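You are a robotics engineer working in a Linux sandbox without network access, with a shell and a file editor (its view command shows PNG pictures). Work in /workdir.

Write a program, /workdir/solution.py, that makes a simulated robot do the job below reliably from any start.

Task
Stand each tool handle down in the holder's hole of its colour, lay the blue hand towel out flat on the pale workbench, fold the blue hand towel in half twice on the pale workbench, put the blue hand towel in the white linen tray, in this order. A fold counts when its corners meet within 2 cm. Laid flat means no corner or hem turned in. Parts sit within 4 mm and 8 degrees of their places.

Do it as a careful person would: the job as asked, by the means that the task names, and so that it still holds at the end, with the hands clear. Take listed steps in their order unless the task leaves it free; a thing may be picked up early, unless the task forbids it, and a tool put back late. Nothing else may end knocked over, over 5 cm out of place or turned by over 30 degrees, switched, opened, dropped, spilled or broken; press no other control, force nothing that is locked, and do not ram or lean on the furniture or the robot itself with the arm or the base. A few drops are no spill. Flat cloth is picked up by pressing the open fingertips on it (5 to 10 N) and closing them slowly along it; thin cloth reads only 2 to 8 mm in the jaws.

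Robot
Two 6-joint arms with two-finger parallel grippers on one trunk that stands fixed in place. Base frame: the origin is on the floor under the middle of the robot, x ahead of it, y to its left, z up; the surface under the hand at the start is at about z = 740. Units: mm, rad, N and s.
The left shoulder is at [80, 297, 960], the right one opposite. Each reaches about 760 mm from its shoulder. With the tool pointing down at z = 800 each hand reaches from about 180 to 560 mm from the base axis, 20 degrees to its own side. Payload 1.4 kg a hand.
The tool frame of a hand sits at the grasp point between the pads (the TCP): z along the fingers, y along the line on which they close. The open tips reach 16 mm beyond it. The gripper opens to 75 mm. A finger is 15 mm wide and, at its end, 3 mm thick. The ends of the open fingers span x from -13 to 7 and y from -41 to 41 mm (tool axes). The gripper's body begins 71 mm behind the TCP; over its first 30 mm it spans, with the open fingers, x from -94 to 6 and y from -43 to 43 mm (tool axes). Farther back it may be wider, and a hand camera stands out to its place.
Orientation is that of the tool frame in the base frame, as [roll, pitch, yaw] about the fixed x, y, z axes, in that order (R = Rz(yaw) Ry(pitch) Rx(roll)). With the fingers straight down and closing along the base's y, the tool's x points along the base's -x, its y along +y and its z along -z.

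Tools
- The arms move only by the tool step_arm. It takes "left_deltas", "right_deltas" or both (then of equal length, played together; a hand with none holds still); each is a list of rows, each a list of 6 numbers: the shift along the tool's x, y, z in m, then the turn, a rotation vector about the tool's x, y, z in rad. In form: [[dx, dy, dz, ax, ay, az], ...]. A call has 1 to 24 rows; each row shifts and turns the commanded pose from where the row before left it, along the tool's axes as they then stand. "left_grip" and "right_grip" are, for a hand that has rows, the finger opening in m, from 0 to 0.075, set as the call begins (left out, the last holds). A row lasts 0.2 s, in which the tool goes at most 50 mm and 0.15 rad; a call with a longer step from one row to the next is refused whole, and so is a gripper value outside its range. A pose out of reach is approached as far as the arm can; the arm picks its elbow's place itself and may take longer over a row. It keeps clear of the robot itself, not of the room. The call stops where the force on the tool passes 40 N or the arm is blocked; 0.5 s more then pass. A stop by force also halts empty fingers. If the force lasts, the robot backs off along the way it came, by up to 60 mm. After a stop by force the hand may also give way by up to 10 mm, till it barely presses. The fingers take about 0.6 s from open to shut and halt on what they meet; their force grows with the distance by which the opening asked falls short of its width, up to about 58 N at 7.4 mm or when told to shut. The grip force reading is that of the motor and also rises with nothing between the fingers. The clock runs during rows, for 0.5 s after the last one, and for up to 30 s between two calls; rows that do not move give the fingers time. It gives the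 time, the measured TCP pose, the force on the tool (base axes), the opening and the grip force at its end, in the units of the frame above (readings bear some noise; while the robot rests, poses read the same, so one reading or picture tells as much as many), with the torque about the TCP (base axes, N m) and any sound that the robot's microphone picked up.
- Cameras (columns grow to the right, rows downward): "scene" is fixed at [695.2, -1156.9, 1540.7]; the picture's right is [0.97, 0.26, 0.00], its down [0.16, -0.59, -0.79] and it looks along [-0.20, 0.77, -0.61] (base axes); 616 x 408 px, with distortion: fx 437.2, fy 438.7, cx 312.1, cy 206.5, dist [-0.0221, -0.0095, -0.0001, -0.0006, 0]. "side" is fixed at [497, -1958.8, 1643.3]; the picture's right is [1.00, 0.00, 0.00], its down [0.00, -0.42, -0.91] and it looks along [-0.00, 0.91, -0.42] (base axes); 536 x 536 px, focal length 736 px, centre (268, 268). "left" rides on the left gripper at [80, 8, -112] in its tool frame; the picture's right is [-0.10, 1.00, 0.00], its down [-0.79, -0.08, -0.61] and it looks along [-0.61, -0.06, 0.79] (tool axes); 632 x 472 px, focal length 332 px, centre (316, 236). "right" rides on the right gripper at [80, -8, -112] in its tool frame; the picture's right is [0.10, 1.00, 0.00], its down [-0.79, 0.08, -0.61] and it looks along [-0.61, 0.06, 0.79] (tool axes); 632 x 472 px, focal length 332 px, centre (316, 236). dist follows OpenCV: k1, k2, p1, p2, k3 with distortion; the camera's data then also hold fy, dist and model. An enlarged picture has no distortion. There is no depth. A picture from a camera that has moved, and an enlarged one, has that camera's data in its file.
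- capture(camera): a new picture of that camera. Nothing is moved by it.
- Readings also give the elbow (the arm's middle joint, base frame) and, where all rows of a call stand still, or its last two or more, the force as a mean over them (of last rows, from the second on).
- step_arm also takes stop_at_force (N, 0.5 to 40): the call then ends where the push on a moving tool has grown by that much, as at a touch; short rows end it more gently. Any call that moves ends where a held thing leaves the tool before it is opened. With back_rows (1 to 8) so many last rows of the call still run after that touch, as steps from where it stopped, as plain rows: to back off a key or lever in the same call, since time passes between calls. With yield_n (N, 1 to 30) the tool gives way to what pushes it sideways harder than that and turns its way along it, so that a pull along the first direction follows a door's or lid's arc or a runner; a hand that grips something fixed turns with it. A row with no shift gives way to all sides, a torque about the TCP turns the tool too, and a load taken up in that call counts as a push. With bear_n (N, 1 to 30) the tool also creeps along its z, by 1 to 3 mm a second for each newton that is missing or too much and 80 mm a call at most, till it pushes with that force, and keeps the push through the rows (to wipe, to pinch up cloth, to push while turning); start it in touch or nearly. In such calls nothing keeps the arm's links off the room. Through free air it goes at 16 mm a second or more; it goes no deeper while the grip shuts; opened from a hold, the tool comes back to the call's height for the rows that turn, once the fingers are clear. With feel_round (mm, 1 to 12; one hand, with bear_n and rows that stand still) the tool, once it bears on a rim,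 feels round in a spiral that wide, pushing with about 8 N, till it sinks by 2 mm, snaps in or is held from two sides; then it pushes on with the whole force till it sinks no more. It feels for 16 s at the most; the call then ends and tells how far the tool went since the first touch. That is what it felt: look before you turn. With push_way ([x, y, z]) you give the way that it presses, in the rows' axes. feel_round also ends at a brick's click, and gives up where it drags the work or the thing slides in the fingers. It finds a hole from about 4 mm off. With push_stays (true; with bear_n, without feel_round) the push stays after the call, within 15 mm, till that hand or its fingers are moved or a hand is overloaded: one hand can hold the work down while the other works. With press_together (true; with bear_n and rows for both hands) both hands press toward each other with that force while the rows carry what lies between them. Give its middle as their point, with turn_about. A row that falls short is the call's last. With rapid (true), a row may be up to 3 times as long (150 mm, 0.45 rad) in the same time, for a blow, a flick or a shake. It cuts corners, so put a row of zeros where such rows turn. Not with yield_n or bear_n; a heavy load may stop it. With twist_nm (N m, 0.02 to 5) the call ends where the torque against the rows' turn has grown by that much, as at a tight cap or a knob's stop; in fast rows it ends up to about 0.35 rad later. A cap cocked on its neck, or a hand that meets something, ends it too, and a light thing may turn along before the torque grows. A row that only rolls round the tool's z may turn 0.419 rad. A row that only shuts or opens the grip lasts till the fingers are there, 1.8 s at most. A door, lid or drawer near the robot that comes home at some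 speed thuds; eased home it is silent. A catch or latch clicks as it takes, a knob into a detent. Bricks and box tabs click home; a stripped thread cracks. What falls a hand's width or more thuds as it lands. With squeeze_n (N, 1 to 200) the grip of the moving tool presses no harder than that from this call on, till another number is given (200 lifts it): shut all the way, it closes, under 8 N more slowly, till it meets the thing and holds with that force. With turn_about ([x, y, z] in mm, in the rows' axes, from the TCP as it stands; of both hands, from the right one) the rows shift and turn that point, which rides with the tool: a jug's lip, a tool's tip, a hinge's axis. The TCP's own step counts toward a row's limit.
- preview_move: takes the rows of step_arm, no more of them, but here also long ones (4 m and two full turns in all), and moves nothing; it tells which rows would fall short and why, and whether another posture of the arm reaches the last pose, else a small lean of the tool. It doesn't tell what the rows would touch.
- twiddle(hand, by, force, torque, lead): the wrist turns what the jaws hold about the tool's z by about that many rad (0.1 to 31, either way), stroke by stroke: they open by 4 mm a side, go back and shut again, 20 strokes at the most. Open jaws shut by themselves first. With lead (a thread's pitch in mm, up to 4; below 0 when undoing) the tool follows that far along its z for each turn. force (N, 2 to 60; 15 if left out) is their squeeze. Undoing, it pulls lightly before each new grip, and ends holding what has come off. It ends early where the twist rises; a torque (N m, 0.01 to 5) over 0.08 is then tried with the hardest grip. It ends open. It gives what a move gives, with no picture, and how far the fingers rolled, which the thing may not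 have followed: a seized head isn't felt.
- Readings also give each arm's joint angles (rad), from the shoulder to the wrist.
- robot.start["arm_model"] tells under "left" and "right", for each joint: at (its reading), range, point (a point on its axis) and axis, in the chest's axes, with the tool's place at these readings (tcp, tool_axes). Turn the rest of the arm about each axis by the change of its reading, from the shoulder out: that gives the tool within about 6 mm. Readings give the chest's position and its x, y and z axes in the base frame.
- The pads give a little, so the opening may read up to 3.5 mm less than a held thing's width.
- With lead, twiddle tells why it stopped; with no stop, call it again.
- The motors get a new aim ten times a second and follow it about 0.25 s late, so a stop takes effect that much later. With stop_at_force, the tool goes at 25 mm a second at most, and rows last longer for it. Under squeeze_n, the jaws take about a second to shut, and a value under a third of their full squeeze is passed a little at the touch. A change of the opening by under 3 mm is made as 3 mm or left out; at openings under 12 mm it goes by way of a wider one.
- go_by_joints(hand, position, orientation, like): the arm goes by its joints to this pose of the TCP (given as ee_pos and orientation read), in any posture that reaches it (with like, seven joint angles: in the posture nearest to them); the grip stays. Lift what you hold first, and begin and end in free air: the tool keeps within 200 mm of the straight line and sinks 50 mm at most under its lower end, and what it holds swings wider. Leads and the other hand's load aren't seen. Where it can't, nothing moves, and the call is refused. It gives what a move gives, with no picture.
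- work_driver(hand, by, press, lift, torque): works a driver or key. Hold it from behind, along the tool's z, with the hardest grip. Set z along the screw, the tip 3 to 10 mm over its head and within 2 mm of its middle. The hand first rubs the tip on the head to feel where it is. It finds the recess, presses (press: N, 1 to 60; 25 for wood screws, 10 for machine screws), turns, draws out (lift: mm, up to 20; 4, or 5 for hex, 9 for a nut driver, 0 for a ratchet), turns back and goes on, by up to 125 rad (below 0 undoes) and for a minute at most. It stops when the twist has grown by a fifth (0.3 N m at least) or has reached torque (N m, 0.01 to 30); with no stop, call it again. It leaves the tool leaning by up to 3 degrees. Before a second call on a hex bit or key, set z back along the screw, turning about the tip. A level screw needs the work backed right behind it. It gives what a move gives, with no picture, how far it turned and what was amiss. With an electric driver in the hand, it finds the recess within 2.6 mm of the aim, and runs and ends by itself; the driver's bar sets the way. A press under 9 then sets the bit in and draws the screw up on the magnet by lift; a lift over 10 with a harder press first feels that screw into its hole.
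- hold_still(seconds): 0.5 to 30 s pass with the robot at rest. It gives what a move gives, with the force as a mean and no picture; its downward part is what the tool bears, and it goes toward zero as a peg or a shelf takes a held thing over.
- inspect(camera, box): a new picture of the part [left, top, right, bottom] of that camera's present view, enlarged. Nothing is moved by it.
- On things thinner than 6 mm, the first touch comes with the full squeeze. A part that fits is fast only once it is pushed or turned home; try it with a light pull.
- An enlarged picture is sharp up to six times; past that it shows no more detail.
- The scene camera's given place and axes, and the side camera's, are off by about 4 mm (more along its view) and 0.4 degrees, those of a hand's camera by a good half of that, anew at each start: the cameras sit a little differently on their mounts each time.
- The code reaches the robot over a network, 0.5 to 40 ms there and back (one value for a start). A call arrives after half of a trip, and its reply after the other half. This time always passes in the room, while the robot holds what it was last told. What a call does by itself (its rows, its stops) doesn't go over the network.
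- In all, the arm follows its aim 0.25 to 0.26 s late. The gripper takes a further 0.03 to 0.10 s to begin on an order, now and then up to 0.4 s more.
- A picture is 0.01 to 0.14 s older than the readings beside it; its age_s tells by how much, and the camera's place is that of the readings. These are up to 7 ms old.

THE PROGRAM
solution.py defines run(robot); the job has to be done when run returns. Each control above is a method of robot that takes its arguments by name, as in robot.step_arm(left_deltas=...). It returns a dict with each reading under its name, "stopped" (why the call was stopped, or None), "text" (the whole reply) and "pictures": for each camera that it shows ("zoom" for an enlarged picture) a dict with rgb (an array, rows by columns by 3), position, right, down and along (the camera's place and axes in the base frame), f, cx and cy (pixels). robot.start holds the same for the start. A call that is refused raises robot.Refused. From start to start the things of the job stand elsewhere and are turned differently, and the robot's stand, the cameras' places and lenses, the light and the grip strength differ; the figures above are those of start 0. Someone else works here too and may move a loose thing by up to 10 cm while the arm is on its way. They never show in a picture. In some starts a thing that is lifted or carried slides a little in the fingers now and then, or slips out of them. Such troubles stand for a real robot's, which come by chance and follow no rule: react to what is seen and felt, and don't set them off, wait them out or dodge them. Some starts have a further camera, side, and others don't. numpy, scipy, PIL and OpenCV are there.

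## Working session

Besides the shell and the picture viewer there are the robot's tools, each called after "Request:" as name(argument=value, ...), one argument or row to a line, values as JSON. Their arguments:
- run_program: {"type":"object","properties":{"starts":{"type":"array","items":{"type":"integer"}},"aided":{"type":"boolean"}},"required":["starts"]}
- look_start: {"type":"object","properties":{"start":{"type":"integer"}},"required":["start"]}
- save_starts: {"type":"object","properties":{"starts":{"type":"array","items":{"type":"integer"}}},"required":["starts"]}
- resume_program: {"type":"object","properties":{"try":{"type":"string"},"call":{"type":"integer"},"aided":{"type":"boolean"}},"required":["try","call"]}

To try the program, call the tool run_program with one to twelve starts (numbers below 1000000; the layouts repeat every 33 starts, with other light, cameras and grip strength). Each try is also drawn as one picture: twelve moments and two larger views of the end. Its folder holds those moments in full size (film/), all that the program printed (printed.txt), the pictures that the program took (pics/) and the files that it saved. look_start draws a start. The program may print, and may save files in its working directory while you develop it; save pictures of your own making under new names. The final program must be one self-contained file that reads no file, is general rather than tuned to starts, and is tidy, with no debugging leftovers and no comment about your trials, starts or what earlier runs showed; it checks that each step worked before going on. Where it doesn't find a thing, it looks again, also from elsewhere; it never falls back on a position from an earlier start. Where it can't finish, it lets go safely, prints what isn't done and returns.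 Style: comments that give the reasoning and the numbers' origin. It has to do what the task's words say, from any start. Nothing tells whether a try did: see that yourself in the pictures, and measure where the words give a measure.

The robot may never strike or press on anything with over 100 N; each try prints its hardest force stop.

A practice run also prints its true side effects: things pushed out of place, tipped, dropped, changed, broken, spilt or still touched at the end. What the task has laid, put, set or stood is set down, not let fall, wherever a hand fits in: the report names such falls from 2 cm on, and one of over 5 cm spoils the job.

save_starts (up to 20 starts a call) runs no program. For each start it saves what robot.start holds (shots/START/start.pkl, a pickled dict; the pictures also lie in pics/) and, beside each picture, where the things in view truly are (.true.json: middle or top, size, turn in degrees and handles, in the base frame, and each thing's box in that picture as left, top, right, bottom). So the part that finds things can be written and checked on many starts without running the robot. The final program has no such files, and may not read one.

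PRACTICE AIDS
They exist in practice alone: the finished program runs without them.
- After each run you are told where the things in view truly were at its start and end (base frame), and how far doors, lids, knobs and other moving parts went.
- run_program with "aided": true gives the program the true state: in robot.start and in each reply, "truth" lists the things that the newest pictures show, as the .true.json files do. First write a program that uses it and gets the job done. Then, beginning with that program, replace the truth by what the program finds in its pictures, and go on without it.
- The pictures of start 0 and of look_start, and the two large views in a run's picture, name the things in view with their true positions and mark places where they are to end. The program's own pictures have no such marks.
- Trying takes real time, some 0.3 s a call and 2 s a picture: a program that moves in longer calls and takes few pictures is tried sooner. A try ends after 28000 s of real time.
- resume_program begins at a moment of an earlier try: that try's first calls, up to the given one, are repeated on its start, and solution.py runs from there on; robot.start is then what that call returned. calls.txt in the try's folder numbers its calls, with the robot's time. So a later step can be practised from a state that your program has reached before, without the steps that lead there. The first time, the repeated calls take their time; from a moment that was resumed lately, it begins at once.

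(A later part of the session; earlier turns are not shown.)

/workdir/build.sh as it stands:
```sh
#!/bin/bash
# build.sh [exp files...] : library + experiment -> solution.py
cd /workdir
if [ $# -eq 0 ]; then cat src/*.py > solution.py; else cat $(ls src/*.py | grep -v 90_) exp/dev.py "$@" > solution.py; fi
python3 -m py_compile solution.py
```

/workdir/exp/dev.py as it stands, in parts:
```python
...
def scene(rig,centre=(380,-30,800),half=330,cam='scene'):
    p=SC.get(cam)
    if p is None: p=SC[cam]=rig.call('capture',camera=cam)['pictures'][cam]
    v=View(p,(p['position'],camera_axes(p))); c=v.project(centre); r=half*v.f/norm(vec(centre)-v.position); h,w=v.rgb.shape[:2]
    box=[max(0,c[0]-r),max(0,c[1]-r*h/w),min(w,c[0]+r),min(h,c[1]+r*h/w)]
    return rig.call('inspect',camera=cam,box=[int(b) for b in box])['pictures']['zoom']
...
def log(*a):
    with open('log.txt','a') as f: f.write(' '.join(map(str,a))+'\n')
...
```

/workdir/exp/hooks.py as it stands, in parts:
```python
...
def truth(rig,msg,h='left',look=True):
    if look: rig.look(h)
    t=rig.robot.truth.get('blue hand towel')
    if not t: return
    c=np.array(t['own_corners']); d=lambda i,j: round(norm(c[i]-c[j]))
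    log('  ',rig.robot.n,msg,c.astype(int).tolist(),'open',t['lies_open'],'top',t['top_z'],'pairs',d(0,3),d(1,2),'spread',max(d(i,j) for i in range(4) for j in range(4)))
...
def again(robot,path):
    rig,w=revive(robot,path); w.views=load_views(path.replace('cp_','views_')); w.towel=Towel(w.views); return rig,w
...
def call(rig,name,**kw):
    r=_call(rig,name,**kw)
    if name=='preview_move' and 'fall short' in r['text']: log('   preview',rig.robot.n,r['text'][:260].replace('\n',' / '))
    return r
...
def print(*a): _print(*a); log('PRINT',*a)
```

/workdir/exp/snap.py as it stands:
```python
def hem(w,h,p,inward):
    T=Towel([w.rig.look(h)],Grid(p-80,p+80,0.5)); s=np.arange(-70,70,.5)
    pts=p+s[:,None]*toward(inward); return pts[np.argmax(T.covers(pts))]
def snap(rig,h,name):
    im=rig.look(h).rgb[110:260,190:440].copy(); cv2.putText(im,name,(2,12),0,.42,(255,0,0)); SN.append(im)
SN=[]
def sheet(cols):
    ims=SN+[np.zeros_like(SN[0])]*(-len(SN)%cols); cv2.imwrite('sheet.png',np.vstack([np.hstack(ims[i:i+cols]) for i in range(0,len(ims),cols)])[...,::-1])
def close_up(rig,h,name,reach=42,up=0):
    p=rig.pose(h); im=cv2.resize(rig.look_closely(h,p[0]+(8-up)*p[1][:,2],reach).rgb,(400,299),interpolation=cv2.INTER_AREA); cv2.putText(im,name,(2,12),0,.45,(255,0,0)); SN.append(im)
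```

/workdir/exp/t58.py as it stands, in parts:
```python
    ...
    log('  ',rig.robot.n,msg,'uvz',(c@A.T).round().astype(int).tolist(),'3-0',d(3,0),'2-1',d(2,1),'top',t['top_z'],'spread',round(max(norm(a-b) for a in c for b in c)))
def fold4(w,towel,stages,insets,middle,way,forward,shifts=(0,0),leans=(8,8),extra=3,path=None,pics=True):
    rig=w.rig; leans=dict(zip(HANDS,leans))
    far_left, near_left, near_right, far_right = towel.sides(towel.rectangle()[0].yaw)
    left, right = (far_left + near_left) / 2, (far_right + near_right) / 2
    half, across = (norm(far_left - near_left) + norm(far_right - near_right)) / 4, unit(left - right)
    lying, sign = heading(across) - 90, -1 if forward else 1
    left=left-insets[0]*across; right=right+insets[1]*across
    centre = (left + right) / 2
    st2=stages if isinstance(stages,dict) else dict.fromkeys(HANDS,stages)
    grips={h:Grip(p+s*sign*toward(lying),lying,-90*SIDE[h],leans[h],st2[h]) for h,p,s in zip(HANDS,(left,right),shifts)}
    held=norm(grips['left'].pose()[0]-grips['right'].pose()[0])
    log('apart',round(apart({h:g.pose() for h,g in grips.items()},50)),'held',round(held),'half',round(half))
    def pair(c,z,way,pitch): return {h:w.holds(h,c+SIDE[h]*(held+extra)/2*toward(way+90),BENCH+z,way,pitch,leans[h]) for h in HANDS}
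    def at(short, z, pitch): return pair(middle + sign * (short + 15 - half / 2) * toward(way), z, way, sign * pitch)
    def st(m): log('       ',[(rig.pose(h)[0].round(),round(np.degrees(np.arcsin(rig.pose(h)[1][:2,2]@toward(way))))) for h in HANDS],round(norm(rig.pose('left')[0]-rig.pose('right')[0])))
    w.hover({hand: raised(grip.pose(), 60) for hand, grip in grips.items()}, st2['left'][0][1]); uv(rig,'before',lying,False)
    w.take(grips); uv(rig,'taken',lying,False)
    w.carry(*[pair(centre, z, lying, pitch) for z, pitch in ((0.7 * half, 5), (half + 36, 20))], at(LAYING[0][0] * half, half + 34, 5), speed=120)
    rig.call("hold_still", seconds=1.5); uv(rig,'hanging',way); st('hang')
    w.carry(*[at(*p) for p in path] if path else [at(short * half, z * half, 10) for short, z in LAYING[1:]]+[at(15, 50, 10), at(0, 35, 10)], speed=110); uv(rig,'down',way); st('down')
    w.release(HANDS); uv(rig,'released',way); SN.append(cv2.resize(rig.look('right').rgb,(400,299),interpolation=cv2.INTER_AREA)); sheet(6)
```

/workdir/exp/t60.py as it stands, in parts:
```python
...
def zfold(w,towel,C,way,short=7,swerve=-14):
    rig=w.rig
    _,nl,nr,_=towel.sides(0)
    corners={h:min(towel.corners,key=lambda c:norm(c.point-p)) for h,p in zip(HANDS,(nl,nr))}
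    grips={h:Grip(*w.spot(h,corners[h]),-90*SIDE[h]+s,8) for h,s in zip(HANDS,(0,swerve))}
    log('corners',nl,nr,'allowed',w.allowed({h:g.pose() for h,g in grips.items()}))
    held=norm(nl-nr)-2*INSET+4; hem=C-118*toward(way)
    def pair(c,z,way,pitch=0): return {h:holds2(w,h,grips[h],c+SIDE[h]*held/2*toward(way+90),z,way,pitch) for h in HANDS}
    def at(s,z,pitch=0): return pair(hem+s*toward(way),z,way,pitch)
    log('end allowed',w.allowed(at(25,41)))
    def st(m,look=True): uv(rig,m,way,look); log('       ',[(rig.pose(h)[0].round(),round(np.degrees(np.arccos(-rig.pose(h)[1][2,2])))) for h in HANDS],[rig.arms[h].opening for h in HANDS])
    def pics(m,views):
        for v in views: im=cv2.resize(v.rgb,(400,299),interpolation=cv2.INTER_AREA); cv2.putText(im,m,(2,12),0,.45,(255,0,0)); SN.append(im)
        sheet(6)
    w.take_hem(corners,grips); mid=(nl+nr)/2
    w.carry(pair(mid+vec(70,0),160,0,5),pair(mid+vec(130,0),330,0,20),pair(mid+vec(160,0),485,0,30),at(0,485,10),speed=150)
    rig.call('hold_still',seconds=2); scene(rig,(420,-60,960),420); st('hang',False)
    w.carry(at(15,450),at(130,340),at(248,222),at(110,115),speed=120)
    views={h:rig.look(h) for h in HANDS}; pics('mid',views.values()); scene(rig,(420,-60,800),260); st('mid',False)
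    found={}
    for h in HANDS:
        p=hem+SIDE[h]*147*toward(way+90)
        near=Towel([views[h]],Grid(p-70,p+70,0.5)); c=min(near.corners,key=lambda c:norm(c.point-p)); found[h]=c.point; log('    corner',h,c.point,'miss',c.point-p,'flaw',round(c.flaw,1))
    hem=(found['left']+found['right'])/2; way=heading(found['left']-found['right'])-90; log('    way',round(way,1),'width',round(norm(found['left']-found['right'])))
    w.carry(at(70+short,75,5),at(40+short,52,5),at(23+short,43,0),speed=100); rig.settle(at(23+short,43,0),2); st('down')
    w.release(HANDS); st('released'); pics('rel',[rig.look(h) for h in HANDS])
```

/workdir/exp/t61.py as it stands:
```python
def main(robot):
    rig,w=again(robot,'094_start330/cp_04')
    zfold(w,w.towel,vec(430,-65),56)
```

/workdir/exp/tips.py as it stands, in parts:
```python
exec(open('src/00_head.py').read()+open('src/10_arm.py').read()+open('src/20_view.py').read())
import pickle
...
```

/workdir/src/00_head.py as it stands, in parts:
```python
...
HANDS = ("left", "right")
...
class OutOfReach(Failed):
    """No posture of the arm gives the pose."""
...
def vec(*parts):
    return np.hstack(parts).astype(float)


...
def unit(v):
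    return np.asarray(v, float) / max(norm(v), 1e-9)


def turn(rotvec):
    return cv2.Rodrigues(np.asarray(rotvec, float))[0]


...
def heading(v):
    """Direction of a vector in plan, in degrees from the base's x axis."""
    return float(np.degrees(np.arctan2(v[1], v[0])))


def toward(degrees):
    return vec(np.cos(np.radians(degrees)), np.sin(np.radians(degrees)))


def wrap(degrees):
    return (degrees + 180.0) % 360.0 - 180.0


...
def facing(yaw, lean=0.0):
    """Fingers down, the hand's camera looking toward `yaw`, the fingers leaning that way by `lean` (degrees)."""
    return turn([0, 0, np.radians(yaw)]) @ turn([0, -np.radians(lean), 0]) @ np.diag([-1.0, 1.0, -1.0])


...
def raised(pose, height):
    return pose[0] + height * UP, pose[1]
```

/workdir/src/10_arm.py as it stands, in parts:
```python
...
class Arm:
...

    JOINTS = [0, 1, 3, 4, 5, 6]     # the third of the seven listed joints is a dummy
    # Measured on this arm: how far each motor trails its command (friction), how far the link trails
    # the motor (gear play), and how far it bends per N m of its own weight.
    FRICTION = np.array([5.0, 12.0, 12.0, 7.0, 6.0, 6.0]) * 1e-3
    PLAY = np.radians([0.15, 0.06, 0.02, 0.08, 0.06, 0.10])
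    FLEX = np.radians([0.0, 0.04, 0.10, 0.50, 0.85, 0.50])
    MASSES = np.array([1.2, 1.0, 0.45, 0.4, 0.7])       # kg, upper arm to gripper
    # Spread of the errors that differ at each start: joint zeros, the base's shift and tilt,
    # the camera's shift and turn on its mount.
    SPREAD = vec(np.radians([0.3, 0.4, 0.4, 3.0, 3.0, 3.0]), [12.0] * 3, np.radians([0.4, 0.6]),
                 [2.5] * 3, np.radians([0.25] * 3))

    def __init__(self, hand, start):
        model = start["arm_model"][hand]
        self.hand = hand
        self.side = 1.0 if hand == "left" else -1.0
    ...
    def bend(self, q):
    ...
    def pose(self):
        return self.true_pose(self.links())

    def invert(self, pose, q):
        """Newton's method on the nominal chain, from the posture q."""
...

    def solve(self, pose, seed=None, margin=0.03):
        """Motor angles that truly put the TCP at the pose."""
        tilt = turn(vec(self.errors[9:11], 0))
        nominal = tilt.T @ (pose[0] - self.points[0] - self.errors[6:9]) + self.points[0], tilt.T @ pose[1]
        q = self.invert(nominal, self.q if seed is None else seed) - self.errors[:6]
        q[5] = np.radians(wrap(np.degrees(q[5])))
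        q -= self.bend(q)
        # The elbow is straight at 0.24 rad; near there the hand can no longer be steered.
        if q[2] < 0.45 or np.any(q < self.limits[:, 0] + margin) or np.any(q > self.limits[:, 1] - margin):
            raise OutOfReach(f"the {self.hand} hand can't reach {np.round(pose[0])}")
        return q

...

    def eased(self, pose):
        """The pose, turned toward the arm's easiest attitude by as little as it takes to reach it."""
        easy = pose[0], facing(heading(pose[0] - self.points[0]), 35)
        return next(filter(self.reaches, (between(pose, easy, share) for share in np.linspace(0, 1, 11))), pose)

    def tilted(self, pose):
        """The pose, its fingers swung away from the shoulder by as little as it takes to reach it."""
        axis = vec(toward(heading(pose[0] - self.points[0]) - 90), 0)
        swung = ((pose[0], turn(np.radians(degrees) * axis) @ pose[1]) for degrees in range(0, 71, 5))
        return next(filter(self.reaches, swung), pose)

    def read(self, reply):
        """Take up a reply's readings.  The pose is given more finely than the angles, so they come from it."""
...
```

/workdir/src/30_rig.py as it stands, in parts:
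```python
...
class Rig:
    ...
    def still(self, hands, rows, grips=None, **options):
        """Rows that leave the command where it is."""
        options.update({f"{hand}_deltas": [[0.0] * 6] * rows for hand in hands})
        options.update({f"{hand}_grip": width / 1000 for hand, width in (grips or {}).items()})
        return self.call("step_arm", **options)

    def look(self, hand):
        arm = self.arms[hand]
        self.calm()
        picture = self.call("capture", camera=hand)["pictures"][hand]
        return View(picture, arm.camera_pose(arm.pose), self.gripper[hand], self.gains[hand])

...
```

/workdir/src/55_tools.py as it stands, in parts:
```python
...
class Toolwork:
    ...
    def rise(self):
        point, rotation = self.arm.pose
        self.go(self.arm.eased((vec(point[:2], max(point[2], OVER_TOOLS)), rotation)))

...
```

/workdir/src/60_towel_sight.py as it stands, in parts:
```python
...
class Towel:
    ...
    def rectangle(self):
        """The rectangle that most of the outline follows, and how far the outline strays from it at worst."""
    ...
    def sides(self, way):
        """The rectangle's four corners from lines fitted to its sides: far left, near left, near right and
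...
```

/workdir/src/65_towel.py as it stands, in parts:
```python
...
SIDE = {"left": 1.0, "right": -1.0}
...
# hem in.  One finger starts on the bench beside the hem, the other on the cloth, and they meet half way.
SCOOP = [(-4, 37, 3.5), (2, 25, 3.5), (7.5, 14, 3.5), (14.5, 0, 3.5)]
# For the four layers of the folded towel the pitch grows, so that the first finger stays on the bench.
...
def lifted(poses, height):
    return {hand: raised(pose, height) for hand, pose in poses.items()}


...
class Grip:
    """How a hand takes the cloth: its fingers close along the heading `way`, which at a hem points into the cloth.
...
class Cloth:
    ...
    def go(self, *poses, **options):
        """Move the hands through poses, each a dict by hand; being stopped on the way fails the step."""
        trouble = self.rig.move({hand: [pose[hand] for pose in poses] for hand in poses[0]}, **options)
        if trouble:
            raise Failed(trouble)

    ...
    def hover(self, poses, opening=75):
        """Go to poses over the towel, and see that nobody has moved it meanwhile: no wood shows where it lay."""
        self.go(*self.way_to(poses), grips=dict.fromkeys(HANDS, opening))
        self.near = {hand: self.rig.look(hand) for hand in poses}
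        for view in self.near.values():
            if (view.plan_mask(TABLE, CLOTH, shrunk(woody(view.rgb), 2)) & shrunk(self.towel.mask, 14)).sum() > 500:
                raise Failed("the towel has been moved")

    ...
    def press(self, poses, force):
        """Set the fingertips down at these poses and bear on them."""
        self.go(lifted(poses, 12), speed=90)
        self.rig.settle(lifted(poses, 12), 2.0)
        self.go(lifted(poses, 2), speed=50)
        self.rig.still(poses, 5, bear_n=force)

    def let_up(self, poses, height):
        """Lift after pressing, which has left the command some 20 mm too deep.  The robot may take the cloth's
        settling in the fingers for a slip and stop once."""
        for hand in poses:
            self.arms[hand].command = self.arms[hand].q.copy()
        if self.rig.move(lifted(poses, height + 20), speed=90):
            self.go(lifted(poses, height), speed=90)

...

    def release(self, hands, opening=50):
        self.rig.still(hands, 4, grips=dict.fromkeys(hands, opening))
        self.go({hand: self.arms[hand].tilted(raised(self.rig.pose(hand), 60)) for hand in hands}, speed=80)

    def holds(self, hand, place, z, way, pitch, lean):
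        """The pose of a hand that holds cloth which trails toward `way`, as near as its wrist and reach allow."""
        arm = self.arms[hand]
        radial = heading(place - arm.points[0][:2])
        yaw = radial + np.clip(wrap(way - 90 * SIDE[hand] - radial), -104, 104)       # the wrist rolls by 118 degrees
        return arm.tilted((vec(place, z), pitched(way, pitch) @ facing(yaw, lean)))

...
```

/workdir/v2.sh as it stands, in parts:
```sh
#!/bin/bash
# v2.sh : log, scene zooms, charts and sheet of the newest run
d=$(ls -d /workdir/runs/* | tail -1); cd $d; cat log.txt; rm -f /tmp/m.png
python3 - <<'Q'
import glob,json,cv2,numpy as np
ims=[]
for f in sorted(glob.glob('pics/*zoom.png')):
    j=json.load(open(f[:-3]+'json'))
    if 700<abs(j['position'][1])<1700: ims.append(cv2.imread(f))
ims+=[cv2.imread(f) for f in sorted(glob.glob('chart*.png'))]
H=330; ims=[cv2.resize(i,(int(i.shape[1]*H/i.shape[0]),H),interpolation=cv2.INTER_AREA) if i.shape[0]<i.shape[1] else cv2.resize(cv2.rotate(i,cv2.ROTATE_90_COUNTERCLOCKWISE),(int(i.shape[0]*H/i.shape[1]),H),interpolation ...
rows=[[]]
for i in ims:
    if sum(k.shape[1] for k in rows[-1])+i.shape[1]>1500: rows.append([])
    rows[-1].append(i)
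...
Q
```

```bash
cd /workdir && python3 - <<'Q'
import re
p='src/10_arm.py'; s=open(p).read()
old=s[s.index("    def solve(self, pose, seed=None"):s.index("    def eased(self, pose):")]
new='''    def solve(self, pose, margin=0.03):
        """Motor angles that truly put the TCP at the pose."""
        tilt = turn(vec(self.errors[9:11], 0))
        nominal = tilt.T @ (pose[0] - self.points[0] - self.errors[6:9]) + self.points[0], tilt.T @ pose[1]
        q = self.invert(nominal, self.MIDDLING) - self.errors[:6]
        q[5] = np.radians(wrap(np.degrees(q[5])))
        q -= self.bend(q)
        # The elbow is straight at 0.24 rad; near there the hand can no longer be steered.
        if q[2] < 0.45 or np.any(q < self.limits[:, 0] + margin) or np.any(q > self.limits[:, 1] - margin):
            raise OutOfReach(f"the {self.hand} hand can't reach {np.round(pose[0])}")
        return q

    def reaches(self, pose):
        try:
            self.solve(pose, margin=0.07)
        except OutOfReach:
            return False
        return True

'''
print(old)
Q
grep -n "solve(\|reaches(" src/*.py
```

```text
    def solve(self, pose, seed=None, margin=0.03):
        """Motor angles that truly put the TCP at the pose."""
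        tilt = turn(vec(self.errors[9:11], 0))
        nominal = tilt.T @ (pose[0] - self.points[0] - self.errors[6:9]) + self.points[0], tilt.T @ pose[1]
        q = self.invert(nominal, self.q if seed is None else seed) - self.errors[:6]
        q[5] = np.radians(wrap(np.degrees(q[5])))
        q -= self.bend(q)
        # The elbow is straight at 0.24 rad; near there the hand can no longer be steered.
        if q[2] < 0.45 or np.any(q < self.limits[:, 0] + margin) or np.any(q > self.limits[:, 1] - margin):
            raise OutOfReach(f"the {self.hand} hand can't reach {np.round(pose[0])}")
        return q

    def reaches(self, *poses):
        q = vec(0.4, 0.4, 1.6, 1.0, 1.57, 0.2)      # a middling posture
        try:
            for pose in poses:
                q = self.solve(pose, q, margin=0.07)
        except OutOfReach:
            return False
        return True


src/10_arm.py:86:            step = np.linalg.solve(jacobian.T @ jacobian + 4 * np.eye(6), jacobian.T @ miss)
src/10_arm.py:90:    def solve(self, pose, seed=None, margin=0.03):
src/10_arm.py:102:    def reaches(self, *poses):
src/10_arm.py:106:                q = self.solve(pose, q, margin=0.07)
src/10_arm.py:139:                known[k] = self.solve(pose, known[max(known)])
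src/55_tools.py:97:                poses = [pose for pose in poses if self.arm.reaches(pose) and clear_of(self.holder() + [BEAM], pose, 75, 8)]
src/55_tools.py:166:            if self.arm.reaches(pose) and clear_of(boxes, pose, 26):
src/55_tools.py:173:                if self.arm.reaches(pose, back) and clear_of(boxes, pose, 26, 0):
src/65_towel.py:74:        return (all(clear_of(boxes, pose, opening, 8) and self.arms[hand].reaches(pose) for hand, pose in poses.items())
```

```bash
cd /workdir && python3 - <<'Q'
p='src/10_arm.py'; s=open(p).read()
s=s.replace('''        q = vec(0.4, 0.4, 1.6, 1.0, 1.57, 0.2)      # a middling posture
        try:''','''        q = self.MIDDLING
        try:''')
s=s.replace('''    # Spread of the errors''','''    MIDDLING = vec(0.4, 0.4, 1.6, 1.0, 1.57, 0.2)       # a posture from which to seek others
    # Spread of the errors''')
s=s.replace('''            try:
                known[k] = self.solve(pose, known[max(known)])
            except OutOfReach:      # a stretch that is out of reach is bridged in the joints
                if k == len(poses) - 1:
                    raise
''','''            try:
                known[k] = self.solve(pose, known[max(known)])
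            except OutOfReach:      # a stretch that is out of reach is bridged in the joints
                if k == len(poses) - 1 or self.reaches(pose):
                    known[k] = self.solve(pose, self.MIDDLING)
''')
open(p,'w').write(s)
p='src/65_towel.py'; s=open(p).read()
s=s.replace("SCOOP = [(-4, 37, 3.5), (2, 25, 3.5), (7.5, 14, 3.5), (14.5, 0, 3.5)]","SCOOP = [(-4, 37, 2.5), (2, 25, 3), (7.5, 14, 3.5), (14.5, 0, 3.5)]")
open(p,'w').write(s)
Q
sed -i 's/at(0,485,10),speed/at(0,485,0),speed/' exp/t60.py
./build.sh exp/snap.py exp/hooks.py exp/t58.py exp/t60.py exp/t61.py
```

```text
(no output)
```

Request:
resume_program(
  try="094_start330",
  call=110,
  aided=true,
)

```text
start 330: the program ran to its end; ended at 194 s after 39 calls; force stops 0; side effects: none; picture: runs/106_start330/film.png
truly, at the start (base frame, mm): clay tool holder middle [562.0, 240.0, 771.0], turned -90.0 degrees; red round brush middle [302.0, 245.0, 767.0], turned 135.0 degrees; blue flat brush middle [347.0, 246.0, 767.0], turned 135.0 degrees; green loop tool middle [392.0, 243.0, 767.0], turned 134.0 degrees; yellow ball tool middle [437.0, 245.0, 767.0], turned 139.0 degrees; black paddle tool middle [482.0, 244.0, 767.0], turned 137.0 degrees; blue hand towel middle [421.0, -159.0, 757.0], its own corners [[488.0, -135.0, 741.0], [516.0, -221.0, 789.0], [389.0, -273.0, 741.0], [226.0, -81.0, 734.0]], 35% lying open; pale workbench top [582.0, -150.0, 740.0], turned -90.0 degrees; kit tray top [469.0, -439.0, 744.0], turned -109.0 degrees; tool rest middle [392.0, 274.0, 757.0], turned -90.0 degrees; tool board middle [437.0, 240.0, 744.0], turned -90.0 degrees
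truly, at the end (base frame, mm): clay tool holder middle [562.0, 240.0, 771.0], turned -90.0 degrees; red round brush middle [302.0, 245.0, 767.0], turned 135.0 degrees; blue flat brush middle [347.0, 246.0, 767.0], turned 135.0 degrees; green loop tool middle [392.0, 243.0, 767.0], turned 134.0 degrees; yellow ball tool middle [437.0, 245.0, 767.0], turned 139.0 degrees; black paddle tool middle [482.0, 244.0, 767.0], turned 137.0 degrees; blue hand towel middle [420.0, -77.0, 745.0], its own corners [[252.0, -90.0, 741.0], [487.0, -199.0, 741.0], [493.0, -233.0, 749.0], [243.0, -91.0, 749.0]], 46% lying open; pale workbench top [582.0, -150.0, 740.0], turned -90.0 degrees; kit tray top [469.0, -439.0, 744.0], turned -109.0 degrees; white linen tray middle [469.0, -439.0, 755.0], turned -109.0 degrees; tool board middle [437.0, 240.0, 744.0], turned -90.0 degrees; tool rest middle [392.0, 274.0, 757.0], turned -90.0 degrees; folded teal t-shirt middle [693.0, -451.0, 540.0], turned -89.0 degrees; folded teal t-shirt middle [690.0, -448.0, 519.0], turned -91.0 degrees; teal t-shirt middle [770.0, -561.0, 772.0], its own corners (two of the hem, then the upper outer ends) [[717.0, -528.0, 741.0], [775.0, -577.0, 741.0], [787.0, -672.0, 747.0], [715.0, -611.0, 753.0]], the middle of its top edge [788.0, -681.0, 744.0], 18% lying open
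```

```bash
cd /workdir && ./v2.sh
```

```text
corners [233.8  84.4] [ 230.  -212.7] allowed True
end allowed True
  take [(array([232.,  66.]), 0, -90.0, 8), (array([ 230., -193.]), 0, 76.0, 8)]
  held [2.2, 2.0]
   128 taken [[700, 89, 741], [698, -204, 741], [252, -193, 770], [255, 90, 767]] open 0.97 top 785.0 pairs 446 447 spread 532
   133 hang uvz [[54, 247, 775], [104, 521, 757], [89, 549, 1205], [76, 270, 1203]] 3-0 [21, 23, 428] 2-1 [-15, 28, 448] top 1230.0 spread 527
        [(array([ 255.,  -89., 1223.]), 52), (array([ 477., -235., 1217.]), 42)] [2.2, 2.1]
   138 mid uvz [[66, 263, 745], [105, 515, 741], [190, 547, 836], [179, 256, 838]] 3-0 [112, -7, 93] 2-1 [85, 32, 95] top 851.0 spread 323
        [(array([306.,  -9., 854.]), 9), (array([ 541., -151.,  853.]), 8)] [2.2, 2.1]
    corner left [ 241.5 -108.1] miss [ -0.6 -27.5] flaw 1.6
    corner right [ 461.2 -240.7] miss [-24.7   4.4] flaw 1.0
    way 58.9 width 257
   144 down uvz [[52, 262, 742], [81, 520, 741], [71, 542, 764], [74, 252, 766]] 3-0 [22, -10, 24] 2-1 [-10, 22, 23] top 780.0 spread 290
        [(array([250., -79., 782.]), 8), (array([ 481., -218.,  783.]), 8)] [2.2, 2.1]
   147 released uvz [[53, 262, 741], [81, 520, 741], [55, 542, 749], [48, 255, 749]] 3-0 [-6, -7, 8] 2-1 [-26, 23, 8] top 769.0 spread 288
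        [(array([249., -76., 838.]), 6), (array([ 481., -218.,  844.]), 8)] [49.7, 50.3]
```

View /tmp/m.png

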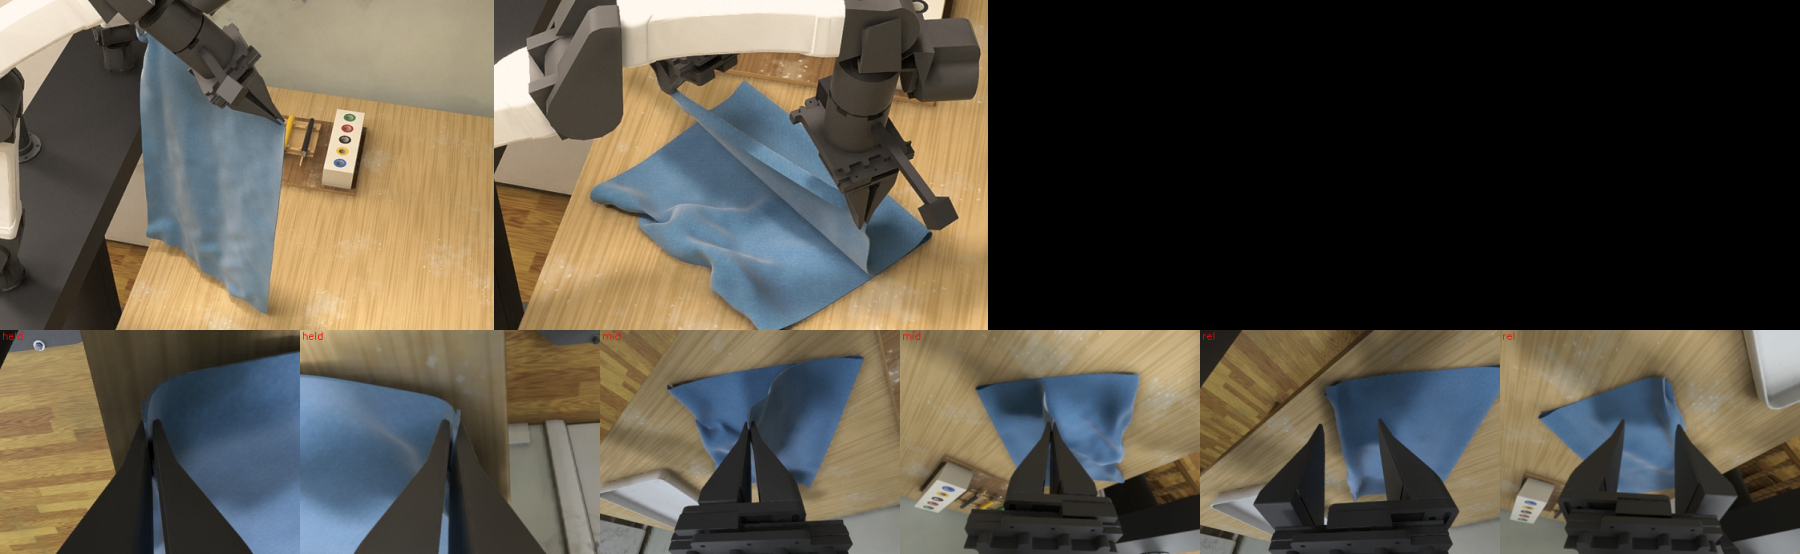

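```bash
cd /workdir && cat > exp/t62.py <<'Q'
def pinch(ops): return [(-o/2,o,0) for o in ops]
def probe(w,h,place,lying,ops,lean=8,force=8,rows=3,watch=(),back=True):
    rig=w.rig; g=Grip(place,lying,-90*SIDE[h],lean,pinch(ops)); P={h:g.pose()}
    def C(): return np.array(rig.robot.truth['blue hand towel']['own_corners'])[:,:2]@toward(lying)
    w.go(lifted(P,40),grips={h:ops[0]}); w.press(P,force); rig.look(h); c0=C(); out=[]
    A=np.array([toward(lying),toward(lying+90)]); log('  probe',h,ops,'lean',lean,'F',force,'off(v,u)',A@(rig.pose(h)[0]-P[h][0])[:2])
    for o in ops[1:]:
        point,R=P[h]; shift=0.6*vec((point-rig.pose(h)[0])[:2],0)
        rig.call('step_arm',bear_n=force,**{h+'_grip':o/1000,h+'_deltas':[list(vec(R.T@shift/1000,0,0,0)/rows)]*rows})
        if o in watch or o==0:
            close_up(rig,h,str(o)); d=C()-c0; log('      ',o,rig.arms[h].opening,'top',d[[3,2]].round(),'bottom',d[[0,1]].round(),'hand',A@(rig.pose(h)[0]-P[h][0])[:2])
    sheet(6)
    if back:
        for o in (14,28,ops[0]): rig.still([h],2,grips={h:o})
        w.let_up(P,30); rig.look(h); d=C()-c0; log('       after','top',d[[3,2]].round(),'bottom',d[[0,1]].round())
def frame(T):
    fl,nl,nr,fr=T.sides(T.rectangle()[0].yaw); left,right=(fl+nl)/2,(fr+nr)/2; across=unit(left-right); return left,right,across,heading(across)-90
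def main(robot):
    rig,w=again(robot,'094_start337/cp_06'); left,right,across,lying=frame(w.towel)
    w.hover({'right':(vec(right,820),facing(lying+90,8))},37)
    probe(w,'right',right+22*across,lying,(37,34,31,28,25,19,13,0),watch=(34,31,28,25,19),back=False)
Q
./build.sh exp/snap.py exp/hooks.py exp/t62.py
```

```text
(no output)
```

Request:
resume_program(
  try="094_start337",
  call=175,
  aided=true,
)

```text
start 337: the program ran to its end; ended at 229 s after 22 calls; force stops 0; side effects: kit towel is still touched; picture: runs/107_start337/film.png
truly, at the start (base frame, mm): clay tool holder middle [512.0, 340.0, 771.0], turned -90.0 degrees; red round brush middle [252.0, 345.0, 767.0], turned 135.0 degrees; blue flat brush middle [297.0, 346.0, 767.0], turned 135.0 degrees; green loop tool middle [342.0, 343.0, 767.0], turned 134.0 degrees; yellow ball tool middle [387.0, 345.0, 767.0], turned 139.0 degrees; black paddle tool middle [432.0, 344.0, 767.0], turned 137.0 degrees; blue hand towel middle [371.0, -58.0, 757.0], its own corners [[438.0, -35.0, 741.0], [466.0, -121.0, 789.0], [339.0, -173.0, 741.0], [176.0, 19.0, 734.0]], 35% lying open; pale workbench top [532.0, -50.0, 740.0], turned -90.0 degrees; kit tray top [376.0, -347.0, 744.0], turned -90.0 degrees; tool rest middle [342.0, 374.0, 757.0], turned -90.0 degrees; tool board middle [387.0, 340.0, 744.0], turned -90.0 degrees; white linen tray middle [376.0, -347.0, 755.0], turned -90.0 degrees
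truly, at the end (base frame, mm): clay tool holder middle [512.0, 340.0, 771.0], turned -90.0 degrees; red round brush middle [252.0, 345.0, 767.0], turned 135.0 degrees; blue flat brush middle [297.0, 346.0, 767.0], turned 135.0 degrees; green loop tool middle [342.0, 343.0, 767.0], turned 134.0 degrees; yellow ball tool middle [387.0, 345.0, 767.0], turned 139.0 degrees; black paddle tool middle [432.0, 344.0, 767.0], turned 137.0 degrees; blue hand towel middle [446.0, 18.0, 743.0], its own corners [[269.0, 5.0, 745.0], [492.0, -146.0, 741.0], [485.0, -156.0, 742.0], [274.0, -12.0, 741.0]], 48% lying open; pale workbench top [532.0, -50.0, 740.0], turned -90.0 degrees; kit tray top [376.0, -347.0, 744.0], turned -90.0 degrees; tool rest middle [342.0, 374.0, 757.0], turned -90.0 degrees; tool board middle [387.0, 340.0, 744.0], turned -90.0 degrees; white linen tray middle [376.0, -347.0, 755.0], turned -90.0 degrees
```

```bash
cd /workdir && ./v2.sh
```

```text
  probe right (37, 34, 31, 28, 25, 19, 13, 0) lean 8 F 8 off(v,u) [-0.2  2.5]
       34 32.3 top [ 3. -2.] bottom [ 2. -2.] hand [0.4 2.8]
       31 29.4 top [ 4. -3.] bottom [ 3. -3.] hand [0.6 2.7]
       28 26.9 top [ 6. -7.] bottom [ 5. -5.] hand [0.4 3.1]
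       25 24.3 top [  7. -10.] bottom [ 7. -7.] hand [0.8 2.6]
   ! 193 ['stopped in row 1 (right hand): the held thing left the tool; the commanded pose is now the measured one']
       19 18.9 top [ 13. -12.] bottom [11. -9.] hand [1.  2.9]
       0 2.2 top [ 23. -19.] bottom [ 10. -15.] hand [2.2 5.5]
```

View /tmp/m.png

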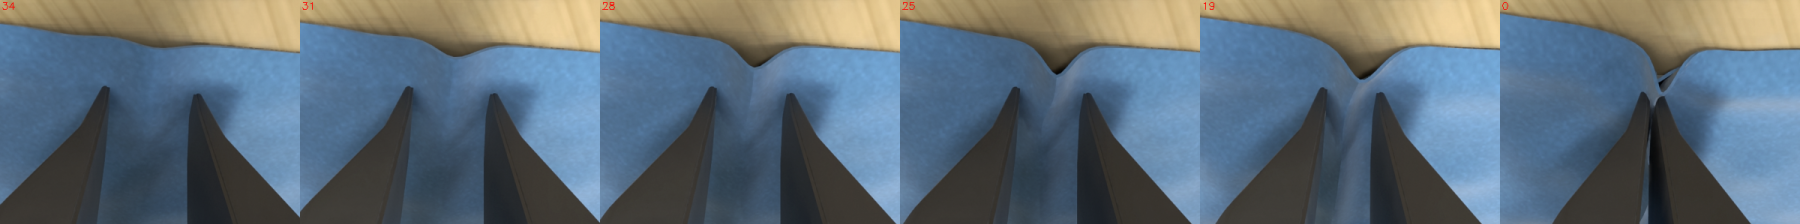

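```bash
cd /workdir && sed -i 's/shift=0.6\*vec/shift=0*vec/; s/probe(w,.right.,right+22\*across,lying,.*/probe(w,"right",right+22*across,lying,(40,34,28,22,16,12,8,4,0),watch=(28,16,12,8,4),back=False)/' exp/t62.py && sed -i "s/'hand',A@(rig.pose(h)\[0\]-P\[h\]\[0\])\[:2\])/'hand',A@(rig.pose(h)[0]-P[h][0])[:2],(rig.pose(h)[0]-P[h][0])[2].round(1),rig.arms[h].force[2],rig.robot.last[h+'_grip_force'])/" exp/t62.py && ./build.sh exp/snap.py exp/hooks.py exp/t62.py
```

```text
(no output)
```

Request:
resume_program(
  try="094_start337",
  call=175,
  aided=true,
)

```text
start 337: the program ran to its end; ended at 229 s after 21 calls; force stops 0; side effects: kit towel is still touched; picture: runs/108_start337/film.png
truly, at the start (base frame, mm): clay tool holder middle [512.0, 340.0, 771.0], turned -90.0 degrees; red round brush middle [252.0, 345.0, 767.0], turned 135.0 degrees; blue flat brush middle [297.0, 346.0, 767.0], turned 135.0 degrees; green loop tool middle [342.0, 343.0, 767.0], turned 134.0 degrees; yellow ball tool middle [387.0, 345.0, 767.0], turned 139.0 degrees; black paddle tool middle [432.0, 344.0, 767.0], turned 137.0 degrees; blue hand towel middle [371.0, -58.0, 757.0], its own corners [[438.0, -35.0, 741.0], [466.0, -121.0, 789.0], [339.0, -173.0, 741.0], [176.0, 19.0, 734.0]], 35% lying open; pale workbench top [532.0, -50.0, 740.0], turned -90.0 degrees; kit tray top [376.0, -347.0, 744.0], turned -90.0 degrees; tool rest middle [342.0, 374.0, 757.0], turned -90.0 degrees; tool board middle [387.0, 340.0, 744.0], turned -90.0 degrees; white linen tray middle [376.0, -347.0, 755.0], turned -90.0 degrees
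truly, at the end (base frame, mm): clay tool holder middle [512.0, 340.0, 771.0], turned -90.0 degrees; red round brush middle [252.0, 345.0, 767.0], turned 135.0 degrees; blue flat brush middle [297.0, 346.0, 767.0], turned 135.0 degrees; green loop tool middle [342.0, 343.0, 767.0], turned 134.0 degrees; yellow ball tool middle [387.0, 345.0, 767.0], turned 139.0 degrees; black paddle tool middle [432.0, 344.0, 767.0], turned 137.0 degrees; blue hand towel middle [447.0, 17.0, 743.0], its own corners [[273.0, -5.0, 744.0], [494.0, -146.0, 741.0], [488.0, -156.0, 742.0], [276.0, -15.0, 741.0]], 47% lying open; pale workbench top [532.0, -50.0, 740.0], turned -90.0 degrees; kit tray top [376.0, -347.0, 744.0], turned -90.0 degrees; tool rest middle [342.0, 374.0, 757.0], turned -90.0 degrees; tool board middle [387.0, 340.0, 744.0], turned -90.0 degrees; white linen tray middle [376.0, -347.0, 755.0], turned -90.0 degrees
```

```bash
cd /workdir && ./v2.sh
```

```text
  probe right (40, 34, 28, 22, 16, 12, 8, 4, 0) lean 8 F 8 off(v,u) [0.2 0.4]
       28 28.2 top [10. -8.] bottom [10. -7.] hand [1.6 1.9] 1.4 9.63 0.1
       16 16.0 top [ 20. -14.] bottom [ 17. -12.] hand [2.4 3.9] 1.4 10.07 0.0
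       12 10.6 top [ 23. -14.] bottom [ 19. -12.] hand [2.5 3.9] 1.3 10.61 2.8
   ! 191 ['stopped in row 2 (right hand): the held thing left the tool; the commanded pose is now the measured one']
       8 8.6 top [ 26. -15.] bottom [ 18. -12.] hand [3.2 4.3] 2.9 9.85 0.1
       4 4.2 top [ 26. -15.] bottom [ 18. -12.] hand [3.2 4.5] 2.4 4.66 5.6
       0 2.2 top [ 26. -16.] bottom [ 19. -13.] hand [3.3 4.6] 1.8 8.38 60.9
```

View /tmp/m.png

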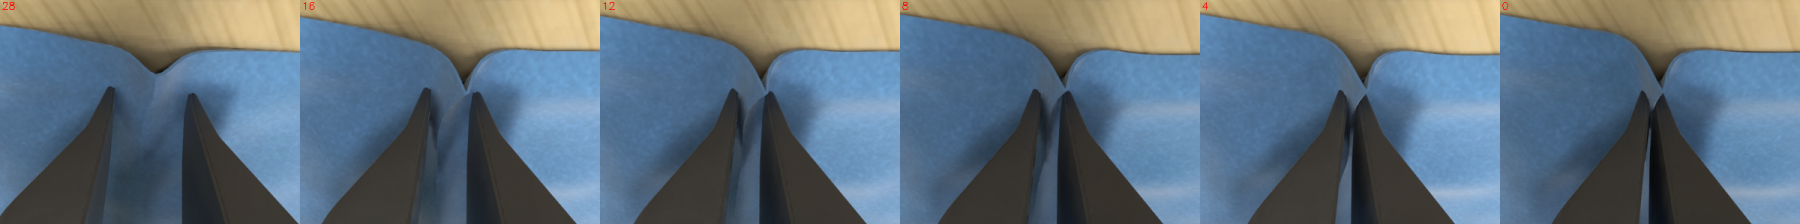

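```bash
cd /workdir && python3 - <<'Q'
p='exp/t62.py'; s=open(p).read()
s=s.replace("    if back:\n","""    w.let_up(P,20); close_up(rig,h,'up'); d=C()-c0; log('       up',rig.arms[h].opening,'top',d[[3,2]].round(),'bottom',d[[0,1]].round())
    w.go(lifted(P,60),speed=90); close_up(rig,h,'up60',70); d=C()-c0; log('       up60',rig.arms[h].opening,'top',d[[3,2]].round(),'bottom',d[[0,1]].round()); scene(rig,vec(place,770),90); sheet(6)
    if back:
""")
s=s.replace('(40,34,28,22,16,12,8,4,0),watch=(28,16,12,8,4)','(43,37,31,25,19,13,0),watch=(31,19,13)')
open(p,'w').write(s)
Q
./build.sh exp/snap.py exp/hooks.py exp/t62.py
```

```text
(no output)
```

Request:
resume_program(
  try="094_start337",
  call=175,
  aided=true,
)

```text
start 337: the program ran to its end; ended at 237 s after 27 calls; force stops 0; side effects: kit towel is still touched; picture: runs/109_start337/film.png
truly, at the start (base frame, mm): clay tool holder middle [512.0, 340.0, 771.0], turned -90.0 degrees; red round brush middle [252.0, 345.0, 767.0], turned 135.0 degrees; blue flat brush middle [297.0, 346.0, 767.0], turned 135.0 degrees; green loop tool middle [342.0, 343.0, 767.0], turned 134.0 degrees; yellow ball tool middle [387.0, 345.0, 767.0], turned 139.0 degrees; black paddle tool middle [432.0, 344.0, 767.0], turned 137.0 degrees; blue hand towel middle [371.0, -58.0, 757.0], its own corners [[438.0, -35.0, 741.0], [466.0, -121.0, 789.0], [339.0, -173.0, 741.0], [176.0, 19.0, 734.0]], 35% lying open; pale workbench top [532.0, -50.0, 740.0], turned -90.0 degrees; kit tray top [376.0, -347.0, 744.0], turned -90.0 degrees; tool rest middle [342.0, 374.0, 757.0], turned -90.0 degrees; tool board middle [387.0, 340.0, 744.0], turned -90.0 degrees; white linen tray middle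 [376.0, -347.0, 755.0], turned -90.0 degrees
truly, at the end (base frame, mm): clay tool holder middle [512.0, 340.0, 771.0], turned -90.0 degrees; red round brush middle [252.0, 345.0, 767.0], turned 135.0 degrees; blue flat brush middle [297.0, 346.0, 767.0], turned 135.0 degrees; green loop tool middle [342.0, 343.0, 767.0], turned 134.0 degrees; yellow ball tool middle [387.0, 345.0, 767.0], turned 139.0 degrees; black paddle tool middle [432.0, 344.0, 767.0], turned 137.0 degrees; blue hand towel middle [435.0, 6.0, 753.0], its own corners [[268.0, -23.0, 744.0], [460.0, -149.0, 741.0], [452.0, -160.0, 741.0], [273.0, -37.0, 741.0]], 44% lying open; pale workbench top [532.0, -50.0, 740.0], turned -90.0 degrees; kit tray top [376.0, -347.0, 744.0], turned -90.0 degrees; tool rest middle [342.0, 374.0, 757.0], turned -90.0 degrees; tool board middle [387.0, 340.0, 744.0], turned -90.0 degrees; white linen tray middle [376.0, -347.0, 755.0], turned -90.0 degrees
```

```bash
cd /workdir && ./v2.sh
```

```text
  probe right (43, 37, 31, 25, 19, 13, 0) lean 8 F 8 off(v,u) [-1.3  2.6]
       31 30.7 top [10. -8.] bottom [10. -7.] hand [-0.1  4.2] 1.3 9.26 0.1
       19 18.2 top [ 18. -15.] bottom [ 17. -12.] hand [-0.   6.2] 1.4 10.0 0.1
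       13 13.1 top [ 24. -15.] bottom [ 19. -12.] hand [0.1 6.8] 1.4 10.1 0.1
       0 3.8 top [ 26. -17.] bottom [ 19. -14.] hand [1.6 7. ] 1.2 10.38 8.8
       up 3.5 top [ 19. -22.] bottom [ 13. -20.]
       up60 3.5 top [ 36. -44.] bottom [ 25. -40.]
```

View /tmp/m.png

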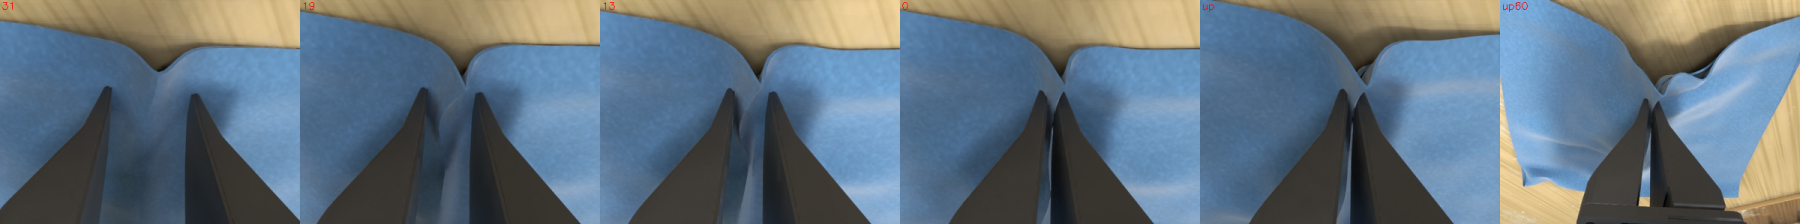

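```bash
cd /workdir && python3 - <<'Q'
p='src/65_towel.py'; s=open(p).read()
old=s[s.index("    def release(self"):s.index("    def holds(self")]
new='''    def release(self, hands, opening=50):
        """Open the fingers, draw them back off the cloth, and rise."""
        self.rig.still(hands, 4, grips=dict.fromkeys(hands, opening))
        back = {hand: (point - 30 * rotation[:, 2], rotation) for hand in hands for point, rotation in [self.rig.pose(hand)]}
        self.go(back, {hand: self.arms[hand].tilted(raised(pose, 35)) for hand, pose in back.items()}, speed=80)

'''
s=s.replace(old,new); open(p,'w').write(s)
p='exp/t58.py'; s=open(p).read()
s=s.replace("pics=True):","opening=50):").replace("w.release(HANDS);","w.release(HANDS,opening);")
open(p,'w').write(s)
Q
cat > exp/t63.py <<'Q'
FINE=pinch((43,37,31,25,19,13,0))
STEEP=[(157,154,10),(95,123,25),(35,62,45),(10,40,55),(0,30,55)]
def main(robot):
    rig,w=again(robot,'094_start337/cp_06')
    fold4(w,w.towel,FINE,(17,22),vec(450,w.y-20),0,False,leans=(12,10),path=STEEP,opening=30)
Q
./build.sh exp/snap.py exp/hooks.py exp/t58.py exp/t63.py
```

```text
(no output)
```

Request:
resume_program(
  try="094_start337",
  call=175,
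  aided=true,
)

```text
start 337: the program ran to its end; ended at 249 s after 31 calls; force stops 0; side effects: none; picture: runs/110_start337/film.png
truly, at the start (base frame, mm): clay tool holder middle [512.0, 340.0, 771.0], turned -90.0 degrees; red round brush middle [252.0, 345.0, 767.0], turned 135.0 degrees; blue flat brush middle [297.0, 346.0, 767.0], turned 135.0 degrees; green loop tool middle [342.0, 343.0, 767.0], turned 134.0 degrees; yellow ball tool middle [387.0, 345.0, 767.0], turned 139.0 degrees; black paddle tool middle [432.0, 344.0, 767.0], turned 137.0 degrees; blue hand towel middle [371.0, -58.0, 757.0], its own corners [[438.0, -35.0, 741.0], [466.0, -121.0, 789.0], [339.0, -173.0, 741.0], [176.0, 19.0, 734.0]], 35% lying open; pale workbench top [532.0, -50.0, 740.0], turned -90.0 degrees; kit tray top [376.0, -347.0, 744.0], turned -90.0 degrees; tool rest middle [342.0, 374.0, 757.0], turned -90.0 degrees; tool board middle [387.0, 340.0, 744.0], turned -90.0 degrees; white linen tray middle [376.0, -347.0, 755.0], turned -90.0 degrees
truly, at the end (base frame, mm): clay tool holder middle [512.0, 340.0, 771.0], turned -90.0 degrees; red round brush middle [252.0, 345.0, 767.0], turned 135.0 degrees; blue flat brush middle [297.0, 346.0, 767.0], turned 135.0 degrees; green loop tool middle [342.0, 343.0, 767.0], turned 134.0 degrees; yellow ball tool middle [387.0, 345.0, 767.0], turned 139.0 degrees; black paddle tool middle [432.0, 344.0, 767.0], turned 137.0 degrees; blue hand towel middle [459.0, 11.0, 747.0], its own corners [[511.0, -105.0, 741.0], [529.0, -98.0, 751.0], [528.0, -104.0, 762.0], [511.0, -105.0, 745.0]], 26% lying open; pale workbench top [532.0, -50.0, 740.0], turned -90.0 degrees; kit tray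 top [376.0, -347.0, 744.0], turned -90.0 degrees; tool board middle [387.0, 340.0, 744.0], turned -90.0 degrees; tool rest middle [342.0, 374.0, 757.0], turned -90.0 degrees; white linen tray middle [376.0, -347.0, 755.0], turned -90.0 degrees
```

```bash
cd /workdir && ./v2.sh
```

```text
apart 31 held 199 half 147
   179 before uvz [[210, -162, 743], [504, -165, 741], [508, -152, 741], [210, -153, 741]] 3-0 [0, 9, -2] 2-1 [3, 12, 0] top 763.0 spread 298
  take [(array([502., 105.]), -34, -90.0, 12), (array([394., -54.]), -34, 90.0, 10)]
  held [1.9, 3.5]
   196 taken [[267, 0, 743], [489, -140, 741], [487, -145, 741], [269, -7, 741]] open 0.45 top 778.0 pairs 8 5 spread 263
   196 taken uvz [[221, -149, 743], [484, -158, 741], [485, -152, 741], [227, -145, 741]] 3-0 [6, 5, -2] 2-1 [1, 5, 0] top 778.0 spread 263
   199 hanging uvz [[537, 93, 762], [551, 85, 762], [556, 90, 763], [536, 90, 761]] 3-0 [-1, -3, -1] 2-1 [5, 5, 1] top 917.0 spread 20
        [(array([558., 118., 921.]), 10), (array([551., -83., 911.]), 12)] 201
   202 down uvz [[511, 105, 741], [529, 97, 750], [528, 104, 760], [510, 105, 745]] 3-0 [-1, 0, 4] 2-1 [-1, 7, 10] top 767.0 spread 26
        [(array([384., 115., 768.]), 52), (array([382., -81., 766.]), 52)] 196
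   205 released uvz [[511, 105, 741], [529, 98, 751], [528, 104, 762], [511, 105, 745]] 3-0 [0, 0, 4] 2-1 [-1, 6, 11] top 767.0 spread 27
```

View /tmp/m.png

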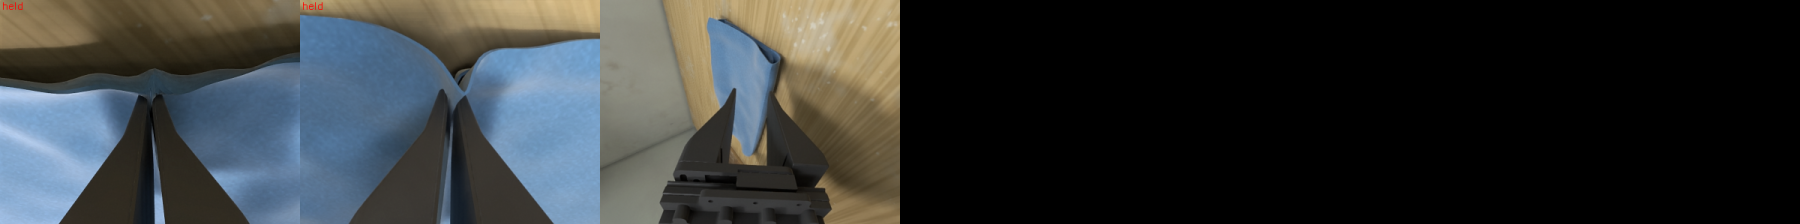

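```bash
cd /workdir/runs/110_start337 && ls film pics; python3 - <<'Q'
import cv2,glob,numpy as np
fs=sorted(glob.glob('pics/*right.png'))[-3:]
a=np.hstack([cv2.imread(f)[:330,60:560] for f in fs])
im=cv2.imread('film.png'); print(im.shape)
h=im.shape[0]; b=im[int(h*0.58):]; b=cv2.resize(b,(1500,int(b.shape[0]*1500/b.shape[1])))
cv2.imwrite('/tmp/m.png',np.vstack([a,b]))
Q
```

```text
film:
00_210s.png
01_210s.png
02_222s.png
03_222s.png
04_222s.png
05_234s.png
06_234s.png
07_248s.png
08_248s.png
09_248s.png
10_249s.png
11_249s.png

pics:
204_right.json
204_right.png
207_left.json
207_left.png
208_right.json
208_right.png
226_zoom.json
226_zoom.png
227_zoom.json
227_zoom.png
230_right.json
230_right.png
233_right.json
233_right.png
237_right.json
237_right.png
238_right.json
238_right.png
(1000, 1280, 3)
```

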